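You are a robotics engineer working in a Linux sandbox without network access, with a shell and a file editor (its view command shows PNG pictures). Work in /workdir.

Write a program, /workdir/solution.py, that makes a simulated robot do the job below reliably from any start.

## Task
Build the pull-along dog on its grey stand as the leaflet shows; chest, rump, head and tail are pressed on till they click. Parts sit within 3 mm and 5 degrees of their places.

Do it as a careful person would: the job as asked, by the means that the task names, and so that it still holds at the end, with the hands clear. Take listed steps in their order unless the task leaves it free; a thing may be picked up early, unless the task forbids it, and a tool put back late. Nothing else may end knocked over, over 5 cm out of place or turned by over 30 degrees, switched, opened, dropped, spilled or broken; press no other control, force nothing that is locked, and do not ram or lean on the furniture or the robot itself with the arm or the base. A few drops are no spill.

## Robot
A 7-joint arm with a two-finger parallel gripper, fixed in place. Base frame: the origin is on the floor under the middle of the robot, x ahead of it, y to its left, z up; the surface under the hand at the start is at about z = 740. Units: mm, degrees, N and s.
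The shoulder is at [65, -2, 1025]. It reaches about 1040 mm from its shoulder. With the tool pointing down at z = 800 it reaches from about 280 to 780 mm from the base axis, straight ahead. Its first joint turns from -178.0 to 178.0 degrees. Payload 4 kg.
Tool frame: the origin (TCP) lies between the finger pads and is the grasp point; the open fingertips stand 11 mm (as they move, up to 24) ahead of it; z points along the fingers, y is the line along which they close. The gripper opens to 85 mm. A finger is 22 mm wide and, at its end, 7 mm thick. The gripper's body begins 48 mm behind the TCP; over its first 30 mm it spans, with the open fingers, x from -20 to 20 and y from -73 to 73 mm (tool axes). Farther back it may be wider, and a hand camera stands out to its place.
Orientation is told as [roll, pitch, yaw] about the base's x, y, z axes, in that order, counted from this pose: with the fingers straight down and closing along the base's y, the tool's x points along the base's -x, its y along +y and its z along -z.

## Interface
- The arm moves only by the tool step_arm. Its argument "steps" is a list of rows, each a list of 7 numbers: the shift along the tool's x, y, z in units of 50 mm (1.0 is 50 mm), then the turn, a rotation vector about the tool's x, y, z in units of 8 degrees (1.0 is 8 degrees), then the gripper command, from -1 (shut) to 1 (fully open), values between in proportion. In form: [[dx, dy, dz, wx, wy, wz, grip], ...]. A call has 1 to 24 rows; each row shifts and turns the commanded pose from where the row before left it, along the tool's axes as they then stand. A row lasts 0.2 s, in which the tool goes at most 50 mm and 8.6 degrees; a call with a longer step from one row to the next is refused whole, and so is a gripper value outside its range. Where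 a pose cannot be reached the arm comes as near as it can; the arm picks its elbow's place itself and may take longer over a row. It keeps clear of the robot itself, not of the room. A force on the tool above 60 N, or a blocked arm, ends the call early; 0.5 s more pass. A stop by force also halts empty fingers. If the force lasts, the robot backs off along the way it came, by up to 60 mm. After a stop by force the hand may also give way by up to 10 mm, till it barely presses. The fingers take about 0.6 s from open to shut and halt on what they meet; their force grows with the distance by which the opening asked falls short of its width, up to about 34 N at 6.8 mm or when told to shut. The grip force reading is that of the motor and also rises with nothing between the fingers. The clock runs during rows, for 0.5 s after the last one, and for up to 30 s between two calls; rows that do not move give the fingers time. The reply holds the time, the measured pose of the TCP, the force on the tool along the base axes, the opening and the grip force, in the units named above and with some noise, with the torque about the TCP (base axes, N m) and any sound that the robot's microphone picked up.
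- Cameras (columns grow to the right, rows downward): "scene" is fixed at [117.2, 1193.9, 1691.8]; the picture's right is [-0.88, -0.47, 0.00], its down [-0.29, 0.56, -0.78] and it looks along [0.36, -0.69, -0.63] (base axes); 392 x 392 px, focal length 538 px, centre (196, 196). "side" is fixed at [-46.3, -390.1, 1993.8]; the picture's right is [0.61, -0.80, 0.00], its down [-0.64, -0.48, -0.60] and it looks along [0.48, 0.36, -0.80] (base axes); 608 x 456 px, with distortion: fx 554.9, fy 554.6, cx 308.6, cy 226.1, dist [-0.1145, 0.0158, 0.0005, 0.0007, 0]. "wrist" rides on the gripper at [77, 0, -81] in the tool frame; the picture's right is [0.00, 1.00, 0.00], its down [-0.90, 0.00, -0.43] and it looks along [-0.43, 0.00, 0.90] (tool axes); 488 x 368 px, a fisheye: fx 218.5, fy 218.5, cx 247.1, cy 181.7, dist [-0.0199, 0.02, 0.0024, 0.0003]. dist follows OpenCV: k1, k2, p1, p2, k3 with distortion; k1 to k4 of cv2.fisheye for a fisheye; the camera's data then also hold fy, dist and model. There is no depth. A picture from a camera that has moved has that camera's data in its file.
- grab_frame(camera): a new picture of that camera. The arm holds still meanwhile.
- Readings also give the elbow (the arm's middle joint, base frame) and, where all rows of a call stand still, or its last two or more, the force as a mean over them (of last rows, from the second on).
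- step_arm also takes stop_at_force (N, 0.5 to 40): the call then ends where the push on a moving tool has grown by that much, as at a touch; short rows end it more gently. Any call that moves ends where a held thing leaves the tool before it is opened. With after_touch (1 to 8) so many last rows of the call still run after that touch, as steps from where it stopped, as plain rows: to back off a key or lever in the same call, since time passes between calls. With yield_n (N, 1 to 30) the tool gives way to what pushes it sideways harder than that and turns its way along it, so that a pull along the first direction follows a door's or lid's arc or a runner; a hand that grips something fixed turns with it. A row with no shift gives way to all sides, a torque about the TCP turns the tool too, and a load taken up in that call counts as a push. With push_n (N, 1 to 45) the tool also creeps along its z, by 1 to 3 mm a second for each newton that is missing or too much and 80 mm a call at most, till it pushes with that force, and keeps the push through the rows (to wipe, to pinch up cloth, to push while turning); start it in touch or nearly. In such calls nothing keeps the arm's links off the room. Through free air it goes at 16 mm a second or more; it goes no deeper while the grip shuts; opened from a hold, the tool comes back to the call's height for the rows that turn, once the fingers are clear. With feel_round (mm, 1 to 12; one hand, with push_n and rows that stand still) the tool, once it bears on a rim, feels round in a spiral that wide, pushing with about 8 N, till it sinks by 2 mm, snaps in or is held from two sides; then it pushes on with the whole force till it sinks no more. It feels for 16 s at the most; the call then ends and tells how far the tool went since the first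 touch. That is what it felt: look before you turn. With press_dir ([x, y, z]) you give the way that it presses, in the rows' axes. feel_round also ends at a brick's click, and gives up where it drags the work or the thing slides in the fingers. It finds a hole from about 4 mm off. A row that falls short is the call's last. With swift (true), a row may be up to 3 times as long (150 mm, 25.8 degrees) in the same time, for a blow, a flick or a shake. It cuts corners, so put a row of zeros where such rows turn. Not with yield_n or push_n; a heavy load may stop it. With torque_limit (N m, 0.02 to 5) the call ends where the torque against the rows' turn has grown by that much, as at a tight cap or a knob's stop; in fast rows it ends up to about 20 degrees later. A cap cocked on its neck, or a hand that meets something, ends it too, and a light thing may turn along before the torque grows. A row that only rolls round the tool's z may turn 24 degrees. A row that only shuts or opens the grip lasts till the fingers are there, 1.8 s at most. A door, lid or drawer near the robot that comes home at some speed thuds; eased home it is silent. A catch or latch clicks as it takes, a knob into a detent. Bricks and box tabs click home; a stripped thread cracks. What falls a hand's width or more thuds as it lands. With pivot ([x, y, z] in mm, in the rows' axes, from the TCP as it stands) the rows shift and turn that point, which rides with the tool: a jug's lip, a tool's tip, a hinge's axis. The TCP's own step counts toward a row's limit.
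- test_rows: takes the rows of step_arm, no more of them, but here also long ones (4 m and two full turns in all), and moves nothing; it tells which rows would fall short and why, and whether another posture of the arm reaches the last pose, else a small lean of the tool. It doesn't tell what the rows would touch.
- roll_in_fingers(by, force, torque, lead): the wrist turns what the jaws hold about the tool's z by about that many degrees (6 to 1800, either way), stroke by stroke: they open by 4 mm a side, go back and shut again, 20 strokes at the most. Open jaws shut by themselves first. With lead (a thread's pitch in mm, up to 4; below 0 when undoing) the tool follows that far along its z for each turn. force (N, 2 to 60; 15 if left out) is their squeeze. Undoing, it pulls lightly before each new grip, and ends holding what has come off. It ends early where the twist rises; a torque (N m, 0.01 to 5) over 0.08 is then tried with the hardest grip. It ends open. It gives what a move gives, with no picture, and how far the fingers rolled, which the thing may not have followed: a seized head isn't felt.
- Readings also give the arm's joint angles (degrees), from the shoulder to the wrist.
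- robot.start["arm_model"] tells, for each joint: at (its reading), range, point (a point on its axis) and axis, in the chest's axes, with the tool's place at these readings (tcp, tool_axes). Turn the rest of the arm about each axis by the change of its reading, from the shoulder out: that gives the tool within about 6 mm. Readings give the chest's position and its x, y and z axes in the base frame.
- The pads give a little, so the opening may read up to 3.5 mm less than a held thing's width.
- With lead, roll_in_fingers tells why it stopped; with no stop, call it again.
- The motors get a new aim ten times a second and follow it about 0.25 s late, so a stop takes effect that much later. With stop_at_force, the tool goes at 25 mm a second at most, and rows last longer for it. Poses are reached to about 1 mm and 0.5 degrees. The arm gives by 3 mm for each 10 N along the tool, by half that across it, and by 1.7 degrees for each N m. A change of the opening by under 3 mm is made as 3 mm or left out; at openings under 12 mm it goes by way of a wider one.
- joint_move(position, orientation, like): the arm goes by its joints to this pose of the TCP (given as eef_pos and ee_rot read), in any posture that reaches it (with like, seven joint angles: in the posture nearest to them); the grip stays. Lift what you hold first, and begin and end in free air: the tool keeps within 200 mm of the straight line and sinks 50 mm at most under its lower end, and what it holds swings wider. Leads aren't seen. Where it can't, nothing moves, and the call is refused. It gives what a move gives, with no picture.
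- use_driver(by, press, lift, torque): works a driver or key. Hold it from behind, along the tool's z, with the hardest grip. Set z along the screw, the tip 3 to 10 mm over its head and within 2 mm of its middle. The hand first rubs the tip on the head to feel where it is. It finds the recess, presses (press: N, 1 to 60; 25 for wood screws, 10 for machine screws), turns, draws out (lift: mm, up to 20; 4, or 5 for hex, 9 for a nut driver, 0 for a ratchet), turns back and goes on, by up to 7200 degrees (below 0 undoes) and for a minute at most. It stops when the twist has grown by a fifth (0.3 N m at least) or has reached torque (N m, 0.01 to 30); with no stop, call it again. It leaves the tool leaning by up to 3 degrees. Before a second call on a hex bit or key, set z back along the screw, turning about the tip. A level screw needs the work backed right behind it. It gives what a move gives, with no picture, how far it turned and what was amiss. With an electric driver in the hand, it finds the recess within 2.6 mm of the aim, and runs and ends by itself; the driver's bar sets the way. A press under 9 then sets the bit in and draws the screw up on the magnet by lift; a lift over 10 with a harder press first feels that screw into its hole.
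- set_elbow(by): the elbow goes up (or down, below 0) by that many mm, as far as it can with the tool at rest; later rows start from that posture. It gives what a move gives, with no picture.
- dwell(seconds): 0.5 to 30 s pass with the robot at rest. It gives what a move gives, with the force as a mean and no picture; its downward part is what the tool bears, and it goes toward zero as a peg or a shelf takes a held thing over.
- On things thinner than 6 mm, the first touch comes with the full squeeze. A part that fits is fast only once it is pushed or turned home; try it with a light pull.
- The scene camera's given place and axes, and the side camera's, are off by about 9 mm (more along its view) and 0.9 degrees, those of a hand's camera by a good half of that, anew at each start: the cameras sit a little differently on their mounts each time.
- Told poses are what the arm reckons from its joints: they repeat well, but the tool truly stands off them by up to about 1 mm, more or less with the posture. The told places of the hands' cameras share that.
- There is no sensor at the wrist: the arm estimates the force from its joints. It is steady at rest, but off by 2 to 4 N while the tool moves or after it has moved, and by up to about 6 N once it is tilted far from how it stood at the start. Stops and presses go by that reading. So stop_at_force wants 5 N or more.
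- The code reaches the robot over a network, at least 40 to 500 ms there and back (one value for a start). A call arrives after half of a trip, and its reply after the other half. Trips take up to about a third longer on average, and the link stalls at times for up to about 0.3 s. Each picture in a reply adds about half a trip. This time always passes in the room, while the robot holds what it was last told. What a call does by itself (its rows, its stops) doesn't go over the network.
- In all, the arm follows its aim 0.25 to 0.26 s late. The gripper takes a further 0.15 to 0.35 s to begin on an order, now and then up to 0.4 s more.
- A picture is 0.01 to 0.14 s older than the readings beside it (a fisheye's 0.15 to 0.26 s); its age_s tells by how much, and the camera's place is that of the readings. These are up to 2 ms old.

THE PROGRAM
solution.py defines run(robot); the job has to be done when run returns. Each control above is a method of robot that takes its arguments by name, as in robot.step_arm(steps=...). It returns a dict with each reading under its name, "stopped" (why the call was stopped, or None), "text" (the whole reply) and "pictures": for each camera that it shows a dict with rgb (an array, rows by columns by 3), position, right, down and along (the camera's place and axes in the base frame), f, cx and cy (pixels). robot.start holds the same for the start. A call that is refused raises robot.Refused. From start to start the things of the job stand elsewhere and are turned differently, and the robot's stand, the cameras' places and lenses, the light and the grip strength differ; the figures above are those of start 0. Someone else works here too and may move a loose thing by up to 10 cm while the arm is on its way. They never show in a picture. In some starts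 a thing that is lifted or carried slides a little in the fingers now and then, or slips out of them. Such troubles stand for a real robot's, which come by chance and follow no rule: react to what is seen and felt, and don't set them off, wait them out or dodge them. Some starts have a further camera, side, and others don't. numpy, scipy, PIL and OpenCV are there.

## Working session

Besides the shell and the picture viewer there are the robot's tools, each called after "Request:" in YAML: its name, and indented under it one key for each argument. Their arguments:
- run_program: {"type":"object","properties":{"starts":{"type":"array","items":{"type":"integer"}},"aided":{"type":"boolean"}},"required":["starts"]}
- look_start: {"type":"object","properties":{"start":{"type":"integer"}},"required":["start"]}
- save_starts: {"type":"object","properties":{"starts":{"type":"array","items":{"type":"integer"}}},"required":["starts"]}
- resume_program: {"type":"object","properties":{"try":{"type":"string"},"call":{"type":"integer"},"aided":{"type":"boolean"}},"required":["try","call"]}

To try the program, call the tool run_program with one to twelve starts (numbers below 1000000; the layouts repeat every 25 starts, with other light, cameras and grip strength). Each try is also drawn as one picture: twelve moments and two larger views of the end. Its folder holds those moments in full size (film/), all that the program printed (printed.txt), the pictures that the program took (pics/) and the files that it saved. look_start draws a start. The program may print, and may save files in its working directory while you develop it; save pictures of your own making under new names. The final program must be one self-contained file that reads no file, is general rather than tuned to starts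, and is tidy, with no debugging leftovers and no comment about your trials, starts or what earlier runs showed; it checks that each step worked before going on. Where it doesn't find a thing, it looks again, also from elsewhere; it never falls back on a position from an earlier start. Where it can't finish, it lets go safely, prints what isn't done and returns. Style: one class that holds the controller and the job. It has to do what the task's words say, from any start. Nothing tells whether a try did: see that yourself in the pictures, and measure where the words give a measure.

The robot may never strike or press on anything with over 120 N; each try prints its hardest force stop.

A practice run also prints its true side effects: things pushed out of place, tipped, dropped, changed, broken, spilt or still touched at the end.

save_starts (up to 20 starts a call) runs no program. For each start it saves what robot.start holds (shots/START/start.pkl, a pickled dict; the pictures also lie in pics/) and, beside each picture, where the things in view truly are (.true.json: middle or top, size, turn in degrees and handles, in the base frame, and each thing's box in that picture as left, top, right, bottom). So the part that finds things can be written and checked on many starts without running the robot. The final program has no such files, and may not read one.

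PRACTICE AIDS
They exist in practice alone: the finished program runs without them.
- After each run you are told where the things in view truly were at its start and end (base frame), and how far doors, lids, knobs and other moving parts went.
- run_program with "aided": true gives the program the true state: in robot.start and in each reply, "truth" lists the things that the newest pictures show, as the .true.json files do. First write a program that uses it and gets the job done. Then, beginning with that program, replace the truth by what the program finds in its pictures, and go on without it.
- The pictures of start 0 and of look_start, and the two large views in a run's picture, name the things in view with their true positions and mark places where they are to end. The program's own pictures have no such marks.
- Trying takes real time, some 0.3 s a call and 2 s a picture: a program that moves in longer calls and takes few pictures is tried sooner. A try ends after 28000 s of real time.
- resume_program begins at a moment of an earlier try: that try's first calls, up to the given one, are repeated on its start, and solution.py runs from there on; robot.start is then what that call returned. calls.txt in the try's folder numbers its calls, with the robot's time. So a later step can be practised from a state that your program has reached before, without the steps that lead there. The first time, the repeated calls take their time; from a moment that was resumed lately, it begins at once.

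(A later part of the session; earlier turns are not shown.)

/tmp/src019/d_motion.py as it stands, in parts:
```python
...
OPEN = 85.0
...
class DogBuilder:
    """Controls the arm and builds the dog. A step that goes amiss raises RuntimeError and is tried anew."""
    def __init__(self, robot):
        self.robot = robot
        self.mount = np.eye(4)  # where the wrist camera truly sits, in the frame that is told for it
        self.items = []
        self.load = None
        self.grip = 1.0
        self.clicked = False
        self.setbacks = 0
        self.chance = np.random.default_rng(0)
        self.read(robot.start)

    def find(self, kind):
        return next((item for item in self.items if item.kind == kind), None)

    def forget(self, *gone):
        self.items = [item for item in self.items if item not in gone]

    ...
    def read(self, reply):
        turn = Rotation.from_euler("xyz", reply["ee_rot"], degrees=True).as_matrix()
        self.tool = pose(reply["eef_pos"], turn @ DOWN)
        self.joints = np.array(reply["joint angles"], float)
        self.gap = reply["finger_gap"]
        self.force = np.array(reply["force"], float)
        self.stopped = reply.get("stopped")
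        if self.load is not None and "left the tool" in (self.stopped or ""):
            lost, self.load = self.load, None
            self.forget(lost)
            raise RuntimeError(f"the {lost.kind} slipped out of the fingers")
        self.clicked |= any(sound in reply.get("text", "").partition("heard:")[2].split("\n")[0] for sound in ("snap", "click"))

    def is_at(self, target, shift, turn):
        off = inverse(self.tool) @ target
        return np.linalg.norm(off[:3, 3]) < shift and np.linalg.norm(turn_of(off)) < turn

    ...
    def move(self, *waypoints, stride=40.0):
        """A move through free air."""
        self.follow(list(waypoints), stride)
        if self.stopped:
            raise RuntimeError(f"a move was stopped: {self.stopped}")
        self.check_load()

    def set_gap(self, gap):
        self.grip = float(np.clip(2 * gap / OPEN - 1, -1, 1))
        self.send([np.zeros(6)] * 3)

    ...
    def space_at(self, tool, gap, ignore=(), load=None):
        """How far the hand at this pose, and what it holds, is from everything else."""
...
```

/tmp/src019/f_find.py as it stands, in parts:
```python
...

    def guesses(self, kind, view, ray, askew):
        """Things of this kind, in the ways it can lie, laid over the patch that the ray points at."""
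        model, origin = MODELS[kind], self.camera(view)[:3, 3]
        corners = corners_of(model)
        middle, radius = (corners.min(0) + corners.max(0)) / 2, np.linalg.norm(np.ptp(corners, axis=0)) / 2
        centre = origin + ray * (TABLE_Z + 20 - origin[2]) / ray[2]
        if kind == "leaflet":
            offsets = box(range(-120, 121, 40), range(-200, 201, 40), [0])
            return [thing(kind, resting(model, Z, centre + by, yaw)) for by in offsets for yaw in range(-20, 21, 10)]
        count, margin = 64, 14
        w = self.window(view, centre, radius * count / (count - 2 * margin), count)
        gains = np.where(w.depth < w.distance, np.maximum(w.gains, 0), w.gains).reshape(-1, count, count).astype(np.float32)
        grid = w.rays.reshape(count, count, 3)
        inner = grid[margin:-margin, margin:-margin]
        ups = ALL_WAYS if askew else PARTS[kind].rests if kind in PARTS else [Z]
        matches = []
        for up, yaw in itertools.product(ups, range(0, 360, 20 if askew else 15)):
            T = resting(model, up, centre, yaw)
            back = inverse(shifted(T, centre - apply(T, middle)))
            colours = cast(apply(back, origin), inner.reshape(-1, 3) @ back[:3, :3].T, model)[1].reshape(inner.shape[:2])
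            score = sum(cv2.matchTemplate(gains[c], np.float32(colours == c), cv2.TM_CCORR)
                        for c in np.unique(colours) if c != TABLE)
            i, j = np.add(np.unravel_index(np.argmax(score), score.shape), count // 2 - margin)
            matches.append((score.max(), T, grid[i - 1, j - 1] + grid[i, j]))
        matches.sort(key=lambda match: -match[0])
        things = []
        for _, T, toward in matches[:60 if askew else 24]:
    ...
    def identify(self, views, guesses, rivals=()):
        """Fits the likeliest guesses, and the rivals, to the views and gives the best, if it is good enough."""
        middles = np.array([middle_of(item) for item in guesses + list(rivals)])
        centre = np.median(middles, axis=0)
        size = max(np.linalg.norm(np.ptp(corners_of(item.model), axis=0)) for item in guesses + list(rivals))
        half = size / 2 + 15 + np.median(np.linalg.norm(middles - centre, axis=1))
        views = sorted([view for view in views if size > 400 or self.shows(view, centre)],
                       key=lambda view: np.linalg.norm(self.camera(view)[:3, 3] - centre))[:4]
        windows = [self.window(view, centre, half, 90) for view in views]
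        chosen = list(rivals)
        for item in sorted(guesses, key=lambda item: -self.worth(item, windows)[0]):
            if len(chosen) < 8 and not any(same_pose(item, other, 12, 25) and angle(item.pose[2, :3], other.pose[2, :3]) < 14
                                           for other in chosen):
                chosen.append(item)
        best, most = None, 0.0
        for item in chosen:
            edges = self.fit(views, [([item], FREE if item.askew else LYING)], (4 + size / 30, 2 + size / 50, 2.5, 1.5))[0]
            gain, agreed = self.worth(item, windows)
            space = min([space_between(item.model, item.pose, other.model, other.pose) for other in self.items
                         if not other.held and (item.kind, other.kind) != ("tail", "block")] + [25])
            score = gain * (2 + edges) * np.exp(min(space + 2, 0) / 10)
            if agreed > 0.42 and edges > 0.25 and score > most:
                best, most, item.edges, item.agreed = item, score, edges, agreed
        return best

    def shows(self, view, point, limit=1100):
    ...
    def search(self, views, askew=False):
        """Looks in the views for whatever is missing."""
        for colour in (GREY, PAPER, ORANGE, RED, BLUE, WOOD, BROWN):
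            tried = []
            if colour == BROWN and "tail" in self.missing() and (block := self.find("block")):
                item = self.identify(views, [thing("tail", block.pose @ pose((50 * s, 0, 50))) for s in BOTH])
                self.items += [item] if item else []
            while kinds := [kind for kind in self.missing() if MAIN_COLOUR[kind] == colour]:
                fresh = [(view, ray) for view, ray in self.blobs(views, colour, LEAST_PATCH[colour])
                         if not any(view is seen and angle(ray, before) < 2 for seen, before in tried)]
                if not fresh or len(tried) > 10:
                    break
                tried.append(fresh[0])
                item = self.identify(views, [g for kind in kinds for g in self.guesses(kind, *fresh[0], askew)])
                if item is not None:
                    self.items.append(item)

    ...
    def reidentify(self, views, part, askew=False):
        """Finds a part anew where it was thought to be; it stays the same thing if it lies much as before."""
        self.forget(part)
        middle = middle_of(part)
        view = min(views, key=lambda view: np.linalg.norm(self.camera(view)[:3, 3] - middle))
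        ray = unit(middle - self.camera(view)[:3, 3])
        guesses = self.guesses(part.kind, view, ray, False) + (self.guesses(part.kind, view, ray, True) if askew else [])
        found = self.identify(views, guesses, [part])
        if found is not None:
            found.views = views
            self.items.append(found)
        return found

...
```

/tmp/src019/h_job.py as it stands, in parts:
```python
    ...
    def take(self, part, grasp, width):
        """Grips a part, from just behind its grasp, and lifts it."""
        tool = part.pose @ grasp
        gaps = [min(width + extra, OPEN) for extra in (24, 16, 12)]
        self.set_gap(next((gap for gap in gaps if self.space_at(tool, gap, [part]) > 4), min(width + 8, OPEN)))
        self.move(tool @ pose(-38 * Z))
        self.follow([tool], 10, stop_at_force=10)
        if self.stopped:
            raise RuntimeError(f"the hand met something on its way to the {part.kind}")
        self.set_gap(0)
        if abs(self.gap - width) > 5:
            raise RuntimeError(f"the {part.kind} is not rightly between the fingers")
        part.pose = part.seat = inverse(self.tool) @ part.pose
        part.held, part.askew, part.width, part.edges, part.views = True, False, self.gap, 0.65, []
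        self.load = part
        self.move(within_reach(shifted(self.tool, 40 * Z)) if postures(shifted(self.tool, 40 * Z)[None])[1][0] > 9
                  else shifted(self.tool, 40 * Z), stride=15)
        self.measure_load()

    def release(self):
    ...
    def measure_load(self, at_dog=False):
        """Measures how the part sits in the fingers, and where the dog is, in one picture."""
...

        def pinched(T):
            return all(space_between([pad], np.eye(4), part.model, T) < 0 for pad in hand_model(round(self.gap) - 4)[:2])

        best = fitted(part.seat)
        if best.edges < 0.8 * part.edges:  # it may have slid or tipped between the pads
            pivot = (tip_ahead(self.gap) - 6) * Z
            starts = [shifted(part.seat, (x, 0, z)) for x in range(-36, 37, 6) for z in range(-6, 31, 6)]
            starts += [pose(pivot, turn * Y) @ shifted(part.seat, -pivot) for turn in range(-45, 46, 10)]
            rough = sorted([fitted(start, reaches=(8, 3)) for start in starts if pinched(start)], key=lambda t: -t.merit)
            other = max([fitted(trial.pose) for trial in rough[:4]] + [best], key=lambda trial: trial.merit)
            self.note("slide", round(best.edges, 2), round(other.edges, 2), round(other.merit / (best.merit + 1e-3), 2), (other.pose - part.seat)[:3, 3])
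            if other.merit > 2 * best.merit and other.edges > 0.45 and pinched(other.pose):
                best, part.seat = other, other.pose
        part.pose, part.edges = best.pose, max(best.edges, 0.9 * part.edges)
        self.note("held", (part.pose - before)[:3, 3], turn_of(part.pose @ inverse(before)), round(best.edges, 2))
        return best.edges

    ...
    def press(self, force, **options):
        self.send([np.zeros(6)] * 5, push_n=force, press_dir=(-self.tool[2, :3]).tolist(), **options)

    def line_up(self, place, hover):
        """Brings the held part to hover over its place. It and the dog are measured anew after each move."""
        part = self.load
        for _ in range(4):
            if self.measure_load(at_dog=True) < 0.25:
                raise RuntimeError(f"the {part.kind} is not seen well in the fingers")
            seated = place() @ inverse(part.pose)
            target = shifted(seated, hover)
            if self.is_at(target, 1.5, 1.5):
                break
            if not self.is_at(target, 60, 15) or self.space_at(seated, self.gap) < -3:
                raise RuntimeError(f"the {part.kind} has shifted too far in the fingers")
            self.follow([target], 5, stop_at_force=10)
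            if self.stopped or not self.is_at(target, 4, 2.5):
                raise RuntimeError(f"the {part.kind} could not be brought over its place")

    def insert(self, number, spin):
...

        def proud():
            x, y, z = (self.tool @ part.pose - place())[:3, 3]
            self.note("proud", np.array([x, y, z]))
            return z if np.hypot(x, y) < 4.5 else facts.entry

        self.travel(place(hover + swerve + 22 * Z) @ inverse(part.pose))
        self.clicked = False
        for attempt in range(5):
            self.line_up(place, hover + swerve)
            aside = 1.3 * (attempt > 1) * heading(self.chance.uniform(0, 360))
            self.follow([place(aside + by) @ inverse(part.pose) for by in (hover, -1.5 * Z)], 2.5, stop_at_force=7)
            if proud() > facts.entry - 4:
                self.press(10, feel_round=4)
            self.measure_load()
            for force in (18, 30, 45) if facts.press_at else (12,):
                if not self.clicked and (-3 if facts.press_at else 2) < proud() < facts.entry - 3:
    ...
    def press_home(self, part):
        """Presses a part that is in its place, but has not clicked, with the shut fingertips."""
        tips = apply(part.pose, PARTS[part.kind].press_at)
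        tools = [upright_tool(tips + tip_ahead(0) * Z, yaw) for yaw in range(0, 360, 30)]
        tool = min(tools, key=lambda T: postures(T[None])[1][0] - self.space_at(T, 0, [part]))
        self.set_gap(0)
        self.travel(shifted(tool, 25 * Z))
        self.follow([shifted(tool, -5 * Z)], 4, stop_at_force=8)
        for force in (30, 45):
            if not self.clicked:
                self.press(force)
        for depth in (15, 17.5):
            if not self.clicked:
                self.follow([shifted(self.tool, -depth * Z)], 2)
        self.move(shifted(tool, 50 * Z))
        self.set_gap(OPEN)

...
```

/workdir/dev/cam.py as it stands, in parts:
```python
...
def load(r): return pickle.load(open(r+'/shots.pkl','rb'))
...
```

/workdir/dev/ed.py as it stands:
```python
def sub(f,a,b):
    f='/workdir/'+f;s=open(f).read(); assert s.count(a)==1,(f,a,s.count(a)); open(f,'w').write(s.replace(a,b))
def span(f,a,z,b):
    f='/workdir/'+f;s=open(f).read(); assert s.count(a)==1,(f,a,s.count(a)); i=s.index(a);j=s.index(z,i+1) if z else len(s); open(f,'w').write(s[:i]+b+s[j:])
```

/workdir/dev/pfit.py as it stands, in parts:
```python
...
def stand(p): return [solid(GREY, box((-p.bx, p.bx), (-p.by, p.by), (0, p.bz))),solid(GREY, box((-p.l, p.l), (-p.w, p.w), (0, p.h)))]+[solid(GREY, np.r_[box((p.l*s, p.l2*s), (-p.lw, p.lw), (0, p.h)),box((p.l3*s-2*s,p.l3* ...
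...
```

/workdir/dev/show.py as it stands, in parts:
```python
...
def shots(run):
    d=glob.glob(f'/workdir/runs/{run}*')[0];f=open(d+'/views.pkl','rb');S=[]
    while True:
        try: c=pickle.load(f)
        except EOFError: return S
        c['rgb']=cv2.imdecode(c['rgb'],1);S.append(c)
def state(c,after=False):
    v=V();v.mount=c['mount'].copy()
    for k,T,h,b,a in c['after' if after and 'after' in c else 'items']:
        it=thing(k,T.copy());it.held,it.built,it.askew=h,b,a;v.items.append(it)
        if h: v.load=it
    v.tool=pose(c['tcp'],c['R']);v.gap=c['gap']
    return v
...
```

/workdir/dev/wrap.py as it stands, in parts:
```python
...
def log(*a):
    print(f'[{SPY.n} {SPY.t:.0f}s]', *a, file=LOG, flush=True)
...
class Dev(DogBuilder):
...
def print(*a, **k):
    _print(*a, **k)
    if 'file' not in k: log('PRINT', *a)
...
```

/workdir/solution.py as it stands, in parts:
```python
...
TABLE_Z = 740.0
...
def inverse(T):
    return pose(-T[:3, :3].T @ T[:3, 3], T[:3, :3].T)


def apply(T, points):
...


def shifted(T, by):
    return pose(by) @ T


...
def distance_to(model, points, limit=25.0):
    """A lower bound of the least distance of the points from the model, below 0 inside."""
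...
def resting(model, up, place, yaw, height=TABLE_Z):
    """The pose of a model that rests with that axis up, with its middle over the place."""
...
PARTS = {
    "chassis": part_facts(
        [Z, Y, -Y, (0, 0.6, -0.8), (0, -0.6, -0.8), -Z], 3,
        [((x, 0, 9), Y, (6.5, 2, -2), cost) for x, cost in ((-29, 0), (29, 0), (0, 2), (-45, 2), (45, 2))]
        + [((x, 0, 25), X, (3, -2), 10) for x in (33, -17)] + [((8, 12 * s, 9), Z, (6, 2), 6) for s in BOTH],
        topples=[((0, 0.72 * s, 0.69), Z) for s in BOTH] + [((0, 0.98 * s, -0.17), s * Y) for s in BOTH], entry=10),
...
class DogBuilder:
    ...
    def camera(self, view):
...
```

View /workdir/runs/019_start112/film.png

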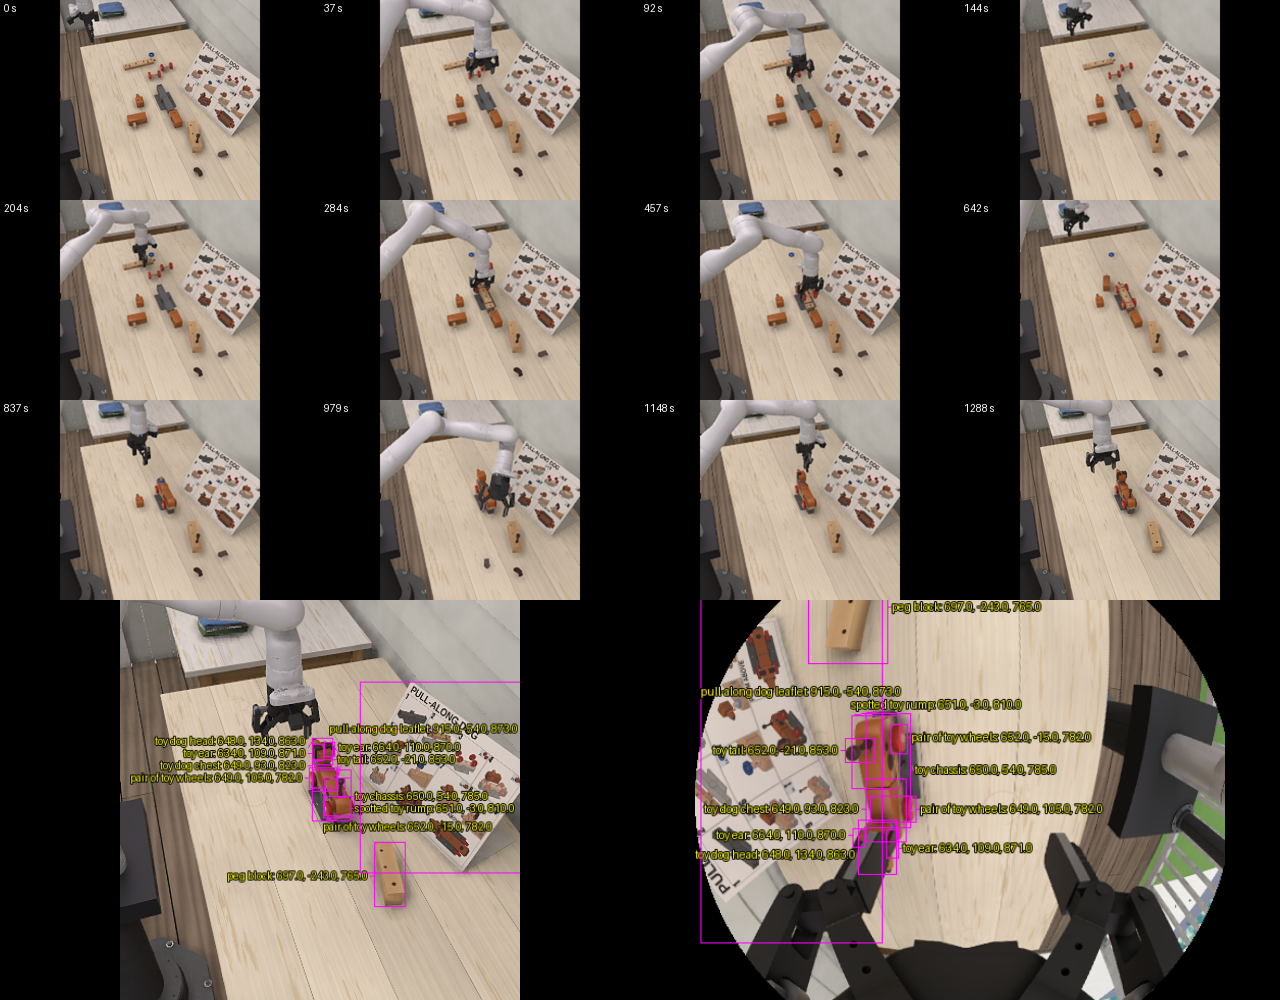

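```bash
cd /workdir && for d in runs/01[689]_*; do echo -n "$(basename $d): "; grep -E "snap|insert|press_home" $d/log.txt | awk '/insert/{printf " |%s", $4} /press_home/{printf " HOME"} /snap/{ if (match($0,/push_n.: [0-9]+/)) printf " p%s", substr($0,RSTART+9,RLENGTH-9); else printf " move"; if ($0~/feel/) printf "f"}'; echo -n "  gf="; grep -o "gf=[0-9]*" $d/log.txt | sort | uniq -c | sort -rn | head -1; done; cat > dev/endtilt.py <<'EOF'
exec(open('/workdir/dev/show.py').read().split("if __name__")[0])
for d in sorted(glob.glob('/workdir/runs/'+sys.argv[1]+'*')):
    S=shots(os.path.basename(d));T={}
    for c in S[-3:]:
        for t in c['truth'] or []: T[t['name'],round(t['centre'][0]/10),round(t['centre'][1]/50)]=t
    print(os.path.basename(d),' '.join(f"{k[0].split()[-1][:4]}{t.get('tilt')}" for k,t in T.items() if 'toy' in k[0]))
EOF
python dev/endtilt.py '01[89]'
```

```text
016_start100:  |0 |1 |2 |3 p18 |4 p10f |5 |6 p18 |7 |8 |9 p18  gf=     14 gf=26
016_start104:  |0 |1 |2 |3 |3 p18 |4 p10f |5  gf=     10 gf=29
016_start109:  |0 |1 |2 |3 p18 |4 |4 p10f |5 |6 p18 |7 |8 |9 p18  gf=      9 gf=32
016_start110:  |0 |1 |2 |3 p10f |4 p18 |5 |6 p18 |7 |8 |9 p18  gf=     14 gf=27
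016_start113:  |0 |1 |2 |3 p10f |4 p10f |5 |6 p18 |7 |8 |9 p18  gf=     11 gf=24
016_start119:  |0 |0 |1 |2 |3 p10f |4 p10f |5 |6 p18 |7 |8 |9 p18  gf=      9 gf=32
018_start101:  |0 |1 |2 |3 |3 p18 |4 p10f |5 |6 p18 |7 |8 |9 |9 p18  gf=     25 gf=34
018_start102:  |0 |1 |2 |3 p10f |4 p10f |5 |6 p18 |7 |8 |9 p18  gf=     23 gf=33
018_start105:  |0 |1 |2 |3 p10f |4 p18 |5 |6 p18 |7 |8 |8 |9 |9 p18  gf=     26 gf=43
018_start106:  |0 |1 |2 |3 p10f |4 p18 |5 |6 p18 |7 |8 |9 p18  gf=     16 gf=23
018_start107:  |0 |1 |2 |3 |3 p18 |4 p10f |5 |6 p10f |7 |8 |8 |9 p18  gf=     27 gf=24
018_start111:  |0 |1 |2 |3 p18 |4 |4 p10f |5 |6 p18 |7 |7 |8 |9 p18  gf=    277 gf=0
019_start112:  |0 |1 |2 |2 |3 |3 p18 |4 p10f |5 |6 p18 |7 |8 |9 p18  gf=     17 gf=42
019_start116:  |0 |1 |2 |3 p18 |4 p18 |5 |6 p18 |7 |8 |9 p18  gf=     15 gf=40
019_start117:  |0 |1 |2 |3 p18 |4 p10f |5 |6 p18 |7 |8 |9 p10f  gf=     22 gf=40
019_start118:  |0 |1 |2 |3 p18 |4 p18 |5 |6 p18 |7 |8 |8 |9 p18  gf=     19 gf=37
019_start120:  |0 |1 |2 |3 p10f |4 p10f |5 |6 p18 |7 |8 |9 p18  gf=     17 gf=33
019_start121:  |0 |1 |2 |3 p18 |4 p10f |5 |6 p10f |7 |7 |8 |9 p10f  gf=     26 gf=41
018_start101 chas0 whee90 whee90 coll0 ear0 ear1 ches0 rump0 head0 tail0
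018_start102 chas0 whee90 whee90 coll0 ear0 ear0 ches0 rump0 head0 tail0
018_start105 chas0 whee90 whee90 coll0 ear0 ear0 ches0 rump0 head0 tail0
018_start106 chas0 whee90 whee90 coll0 ear0 ear0 ches0 rump0 head0 tail0
018_start107 chas0 whee90 whee90 coll0 ear1 ear0 ches0 rump0 head1 tail0
018_start111 chas0 whee90 whee90 coll0 ear1 ear1 ches0 rump0 head1 tail0
019_start112 chas0 whee90 whee90 coll0 ear2 ear1 ches0 rump0 head1 tail0
019_start116 chas0 whee90 whee90 coll0 ear2 ear0 ches0 rump0 head0 tail0
019_start117 chas0 whee90 whee90 coll0 ear1 ear0 ches0 rump0 head0 tail0
019_start118 chas0 whee90 whee90 coll0 ear1 ear0 ches0 rump0 head0 tail0
019_start120 chas0 whee90 whee90 coll0 ear0 ear0 ches0 rump0 head0 tail0
019_start121 chas0 whee90 whee90 coll0 ear0 ear0 ches0 rump0 head0 tail0
```

```bash
cd /workdir && python - <<'EOF'
import glob,re,numpy as np
for d in sorted(glob.glob('runs/01[4-9]_*')):
    L=open(d+'/log.txt').read().split('\n');tk=None;ph=None
    st=[l for l in L if 'items stand@' in l]
    S=np.array(re.search(r'stand@\[([^\]]*)',st[0]).group(1).split(),float) if st else None
    for i,l in enumerate(L):
        if re.search(r'\] take ',l): tk=l;g=None
        if 'step_arm3 {}' in l and tk and g is None: g=l
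        if re.search(r'\] (insert|put_down|take)',l): ph=l.split()[2]
        if 'left the tool' in l:
            P=lambda x:np.array(eval(re.search(r'p=(\[[^\]]*\])',x).group(1)));T=lambda x:float(re.search(r'(\d+)s\]',x).group(1))
            print(d[5:],tk.split()[3].split('@')[0],ph,'dt',T(l)-T(g),'moved',(P(l)-P(g)).round(),'from stand',(P(l)-S).round(),re.search(r'step_arm\d+',l).group(0),re.search(r'row \d+',l).group(0))
EOF
```

```text
Traceback (most recent call last):
  File "<stdin>", line 12, in <module>
  File "<stdin>", line 11, in <lambda>
TypeError: expected string or bytes-like object, got 'NoneType'
```

```bash
cd /workdir && cat > dev/slips.py <<'EOF'
import glob,re,sys,numpy as np
for d in sorted(glob.glob('runs/'+sys.argv[1]+'_*')):
    L=open(d+'/log.txt').read().split('\n');tk=None;ph=None
    st=[l for l in L if 'items stand@' in l]
    S=np.array(re.search(r'stand@\[([^\]]*)',st[0]).group(1).split(),float) if st else 0
    for i,l in enumerate(L):
        if re.search(r'\] take ',l): tk=l
        if re.search(r'\] (insert|put_down|take)',l): ph=l.split()[2]
        if 'left the tool' in l and 'p=' in l:
            P=lambda x:np.array(eval(re.search(r'p=(\[[^\]]*\])',x).group(1)));T=lambda x:float(re.search(r'(\d+)s\]',x).group(1))
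            g=np.array(re.search(r'@\[([^\]]*)',tk).group(1).split(),float)
            print(d[5:],tk.split()[3].split('@')[0],ph,'dt',T(l)-T(tk),'moved',(P(l)-g).round(),'from stand',(P(l)-S).round(),re.search(r'step_arm\d+',l).group(0),re.search(r'row \d+',l).group(0), 'thud' in l)
EOF
python dev/slips.py '01[4-9]'
```

```text
014_start108 chest put_down dt 12.0 moved [-21.  10.  85.] from stand [-272. -379.   84.] step_arm22 row 8 False
014_start109 ear put_down dt 17.0 moved [-302.  -84.  117.] from stand [-151. -361.  102.] step_arm7 row 7 False
015_start109 ear insert dt 19.0 moved [172. 434. 195.] from stand [ 16.  62. 180.] step_arm1 row 1 True
015_start109 ear insert dt 13.0 moved [ 22.   3. 245.] from stand [-142.  183.  230.] step_arm22 row 12 True
015_start119 ear insert dt 17.0 moved [ 31. 139. 218.] from stand [-82. -85. 204.] step_arm22 row 21 True
015_start119 ear put_down dt 18.0 moved [-67.  98.  62.] from stand [-176. -125.   64.] step_arm22 row 22 False
016_start100 chassis take dt 10.0 moved [-38.  -3.  50.] from stand [-158.  188.   44.] step_arm3 row 3 False
016_start100 collar put_down dt 19.0 moved [-346. -204.   74.] from stand [-137.  206.   58.] step_arm6 row 6 False
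016_start100 ear put_down dt 18.0 moved [  28. -118.   82.] from stand [ -75. -219.   68.] step_arm22 row 4 False
016_start104 chest insert dt 11.0 moved [ 15. -11.  65.] from stand [-104.  256.   80.] step_arm22 row 4 False
016_start104 chest take dt 9.0 moved [ 8. -4. 47.] from stand [-98. 273.  61.] step_arm3 row 3 False
016_start109 rump insert dt 15.0 moved [85. 69. 78.] from stand [-110. -279.   79.] step_arm22 row 19 False
016_start119 chassis insert dt 14.0 moved [  6. -28.  66.] from stand [-108.  143.   60.] step_arm22 row 5 FalseTraceback (most recent call last):
  File "/workdir/dev/slips.py", line 3, in <module>
    L=open(d+'/log.txt').read().split('\n');tk=None;ph=None
      ~~~~^^^^^^^^^^^^^^
FileNotFoundError: [Errno 2] No such file or directory: 'runs/017_start104/log.txt'
```

```bash
cd /workdir && python dev/slips.py '01[89]'; ls runs/017_start104
```

```text
018_start101 chest insert dt 12.0 moved [36. 34. 64.] from stand [ -80. -185.   77.] step_arm22 row 5 False
018_start102 head take dt 9.0 moved [-19.   7.  53.] from stand [-184.  206.   53.] step_arm3 row 3 False
018_start107 chest insert dt 14.0 moved [120. -58.  90.] from stand [-66. 128. 103.] step_arm21 row 14 False
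018_start107 ear insert dt 13.0 moved [25. 48. 89.] from stand [ -50. -337.   74.] step_arm22 row 8 False
018_start111 ear put_down dt 16.0 moved [ -32. -129.   76.] from stand [-114. -240.   61.] step_arm1 row 1 False
018_start111 ear insert dt 16.0 moved [ 65. 147. 100.] from stand [ -67. -231.   85.] step_arm22 row 22 False
019_start112 chassis take dt 11.0 moved [-38.  -2.  50.] from stand [-83. 346.  44.] step_arm3 row 3 False
019_start112 chest insert dt 18.0 moved [  75. -113.   86.] from stand [-38. 165. 100.] step_arm22 row 15 False
019_start118 chest put_down dt 15.0 moved [ 8.  8. 94.] from stand [-212. -416.   93.] step_arm22 row 7 False
019_start118 chest take dt 11.0 moved [38. 10. 53.] from stand [-232. -402.   51.] step_arm3 row 3 False
019_start118 ear insert dt 17.0 moved [ -7. 181.  92.] from stand [ 119. -228.   77.] step_arm22 row 13 False
019_start121 ear insert dt 15.0 moved [-36.  93.  92.] from stand [  80. -158.   77.] step_arm22 row 12 False
019_start121 ear take dt 10.0 moved [-11. -31.  63.] from stand [-141. -406.   49.] step_arm3 row 3 False
calls.txt
film
film.png
pics
printed.txt
solution.py
```

```bash
cd /workdir && cat > /tmp/e4.py <<'EOF'
exec(open('/workdir/dev/ed.py').read())
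f='src/f_find.py'
sub(f,'''    def guesses(self, kind, view, ray, askew):
        """Things of this kind, in the ways it can lie, laid over the patch that the ray points at."""''','''    def guesses(self, kind, view, ray, floor, askew):
        """Things of this kind, in the ways it can lie on a floor, laid over the patch that the ray points at."""''')
sub(f,'''        centre = origin + ray * (TABLE_Z + 20 - origin[2]) / ray[2]
''','''        centre = origin + ray * (floor + 20 - origin[2]) / ray[2]
''')
sub(f,"T = resting(model, up, centre, yaw)\n","T = resting(model, up, centre, yaw, floor)\n")
sub(f,'''                best, most, item.edges, item.agreed = item, score, edges, agreed
        return best
''','''                best, most, item.edges, item.score = item, score, edges, score
                item.agreed = agreed
        return best

    def recognise(self, views, kinds, view, ray, askew, rivals=()):
        """The thing, of one of the kinds, that a ray points at. With `askew` it may also lean, or lie on the dog."""
        origin = self.camera(view)[:3, 3]
        trials = [(TABLE_Z, False, rivals)] + [(TABLE_Z, True, ())] * askew
        for floor in (TABLE_Z + 45, TABLE_Z + 90) if askew else ():
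            at = origin + ray * (floor + 20 - origin[2]) / ray[2]
            if any(distance_to(item.model, apply(inverse(item.pose), [at]), 45) < 45 for item in self.items if item.built):
                trials.append((floor, True, ()))
        found = [self.identify(views, [g for kind in kinds for g in self.guesses(kind, view, ray, floor, loosely)], others)
                 for floor, loosely, others in trials]
        return max(filter(None, found), key=lambda item: item.score * (0.95 if item.askew else 1), default=None)
''')
sub(f,'''                item = self.identify(views, [g for kind in kinds for g in self.guesses(kind, *fresh[0], askew)])
''','''                item = self.recognise(views, kinds, *fresh[0], askew)
''')
sub(f,'''        guesses = self.guesses(part.kind, view, ray, False) + (self.guesses(part.kind, view, ray, True) if askew else [])
        found = self.identify(views, guesses, [part])
''','''        found = self.recognise(views, [part.kind], view, ray, askew, [part])
''')
f='src/h_job.py'
sub(f,'''        self.load = part
''','''        self.load, self.clicked = part, False
''')
sub(f,'''        self.clicked = False
        for attempt''','''        for attempt''')
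sub(f,'''            self.measure_load()
            for force in (18''','''            if not self.clicked:
                self.measure_load()
            for force in (18''')
sub(f,'''for turn in range(-45, 46, 10)]
''','''for turn in range(-45, 46, 10)
                       if part.kind != "wheels"]
''')
sub(f,'f"the {part.kind} has shifted too far in the fingers"','f"the {part.kind} shifted too far in the fingers"')
span('src/d_motion.py','        if self.load is not None and "left the tool"','    def is_at','''        heard = reply.get("text", "").partition("heard:")[2].split("\\n")[0]
        self.clicked |= "snap" in heard or "click" in heard
        if self.load is not None and not self.clicked and "left the tool" in (self.stopped or ""):
            lost, self.load = self.load, None
            self.forget(lost)
            raise RuntimeError(f"the {lost.kind} slipped out of the fingers")

''')
EOF
python /tmp/e4.py && grep -n "guesses(" dev/*.py | head; cat >> dev/wrap.py <<'EOF'
# ---- fault injection (dev): DROP = kinds dropped once over their place; NOPRESS = no hard press in the grip
DROP = set(); NOPRESS = False; DROPPED = set(); RNG = np.random.default_rng()
def _line_up(s, place, hover):
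    k = s.load.kind
    if k in DROP and k not in DROPPED:
        DROPPED.add(k); by = np.r_[RNG.normal(0, 10), RNG.normal(-10, 20), 0]
        T = shifted(s.tool, by + 15 * Z)
        while s.space_at(T, s.gap + 10, load=s.load) < 4: T = shifted(T, 5 * Z)
        s.move(shifted(s.tool, (T - s.tool)[2, 3] * Z), T); lost, s.load = s.load, None; s.forget(lost); s.set_gap(min(s.gap + 9, OPEN)); s.set_gap(s.gap)
        log('DROPPED', k, by); raise RuntimeError(f'test drop of the {k}')
    return DogBuilder.line_up(s, place, hover)
Dev.line_up = _line_up
def _press(s, force, **o):
    if NOPRESS and s.load is not None and PARTS[s.load.kind].press_at and not o and not s.clicked: return
    return DogBuilder.press(s, force, **o)
Dev.press = _press
exec(open('/workdir/dev/flags.py').read()) if False else None
#FLAGS
EOF
sed -i '/^exec(open(.\/workdir\/dev\/flags.py/d' dev/wrap.py; cat > build.sh <<'EOF'
#!/bin/bash
cd /workdir; cat src/[a-h]_*.py > solution.py
[ "$1" = final ] || { cat dev/wrap.py >> solution.py; echo "$1" >> solution.py; }
python -c "import ast;ast.parse(open('/workdir/solution.py').read())"
EOF
./build.sh "DROP = set(PARTS); NOPRESS = True"; tail -3 solution.py
```

```text
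Dev.press = _press
#FLAGS
DROP = set(PARTS); NOPRESS = True
```

Request:
run_program:
  starts: [122,123]
  aided: true

```text
start 122: the program ran to its end; ended at 682 s after 304 calls; force stops 0; side effects: none; picture: runs/020_start122/film.png
truly, at the start (base frame, mm): toy chassis middle [485.0, 108.0, 755.0], turned -155.0 degrees; pair of toy wheels middle [801.0, 106.0, 762.0], turned -93.0 degrees; pair of toy wheels middle [817.0, 207.0, 762.0], turned -99.0 degrees; toy collar middle [698.0, 284.0, 745.0], turned -159.0 degrees; toy ear middle [582.0, -370.0, 746.0], turned 141.0 degrees; toy ear middle [708.0, -130.0, 746.0], turned -95.0 degrees; toy dog chest middle [748.0, -11.0, 760.0], turned -141.0 degrees; spotted toy rump middle [633.0, -256.0, 762.0], turned -21.0 degrees; toy dog head middle [527.0, -69.0, 761.0], turned -9.0 degrees; toy tail middle [699.0, -425.0, 811.0], turned -124.0 degrees
truly, at the end (base frame, mm): toy chassis middle [631.0, -14.0, 793.0], turned -90.0 degrees; pair of toy wheels middle [801.0, 106.0, 762.0], turned -93.0 degrees; pair of toy wheels middle [817.0, 207.0, 762.0], turned -99.0 degrees; toy collar middle [698.0, 284.0, 745.0], turned -159.0 degrees; toy ear middle [582.0, -370.0, 746.0], turned 141.0 degrees; toy ear middle [544.0, 189.0, 746.0], turned 9.0 degrees; toy dog chest middle [426.0, -265.0, 760.0], turned 120.0 degrees; spotted toy rump middle [443.0, -476.0, 762.0], turned -160.0 degrees; toy dog head middle [424.0, -38.0, 761.0], turned -20.0 degrees; toy tail middle [699.0, -425.0, 811.0], turned -124.0 degrees
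Setback: test drop of the chassis
Setback: there is no grasp for the chassis
Setback: there is no grasp for the chassis
Setback: there is no grasp for the chassis
Setback: there is no grasp for the chassis
Setback: there is no grasp for the chassis
Setback: there is no grasp for the chassis
Not done: chassis, wheels, wheels, chest, rump, collar, head, ear, ear, tail.

start 123: the program ran to its end; ended at 2931 s after 1482 calls; force stops 0; side effects: none; picture: runs/020_start123/film.png
truly, at the start (base frame, mm): toy chassis middle [393.0, 302.0, 755.0], turned -108.0 degrees; pair of toy wheels middle [638.0, 249.0, 762.0], turned -90.0 degrees; pair of toy wheels middle [669.0, 330.0, 762.0], turned -118.0 degrees; toy collar middle [723.0, 168.0, 745.0], turned 135.0 degrees; toy ear middle [665.0, -150.0, 746.0], turned -72.0 degrees; toy ear middle [510.0, -200.0, 746.0], turned -130.0 degrees; toy dog chest middle [729.0, -12.0, 760.0], turned -136.0 degrees; spotted toy rump middle [585.0, -320.0, 762.0], turned -85.0 degrees; toy dog head middle [536.0, -81.0, 761.0], turned -151.0 degrees; toy tail middle [716.0, -352.0, 811.0], turned -99.0 degrees
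truly, at the end (base frame, mm): toy chassis middle [600.0, 104.0, 785.0], turned -91.0 degrees; pair of toy wheels middle [599.0, 35.0, 782.0], turned 89.0 degrees; pair of toy wheels middle [602.0, 155.0, 782.0], turned -90.0 degrees; toy collar middle [602.0, 162.0, 837.0], turned 131.0 degrees; toy ear middle [665.0, -150.0, 746.0], turned -72.0 degrees; toy ear middle [510.0, -200.0, 746.0], turned -130.0 degrees; toy dog chest middle [601.0, 143.0, 823.0], turned -91.0 degrees; spotted toy rump middle [600.0, 47.0, 810.0], turned -91.0 degrees; toy dog head middle [601.0, 184.0, 869.0], turned -90.0 degrees; toy tail middle [716.0, -352.0, 811.0], turned -99.0 degrees
Setback: test drop of the chassis
Setback: test drop of the wheels
Setback: the wheels could not be brought over its place
Setback: the chest slipped out of the fingers
Setback: test drop of the chest
Setback: test drop of the rump
Setback: test drop of the collar
Setback: test drop of the head
Setback: the head slipped out of the fingers
Setback: the head slipped out of the fingers
Setback: the head slipped out of the fingers
Setback: the head does not sit right
Setback: the head does not sit right
Setback: the head does not sit right
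Not done: head, ear, ear, tail.
```

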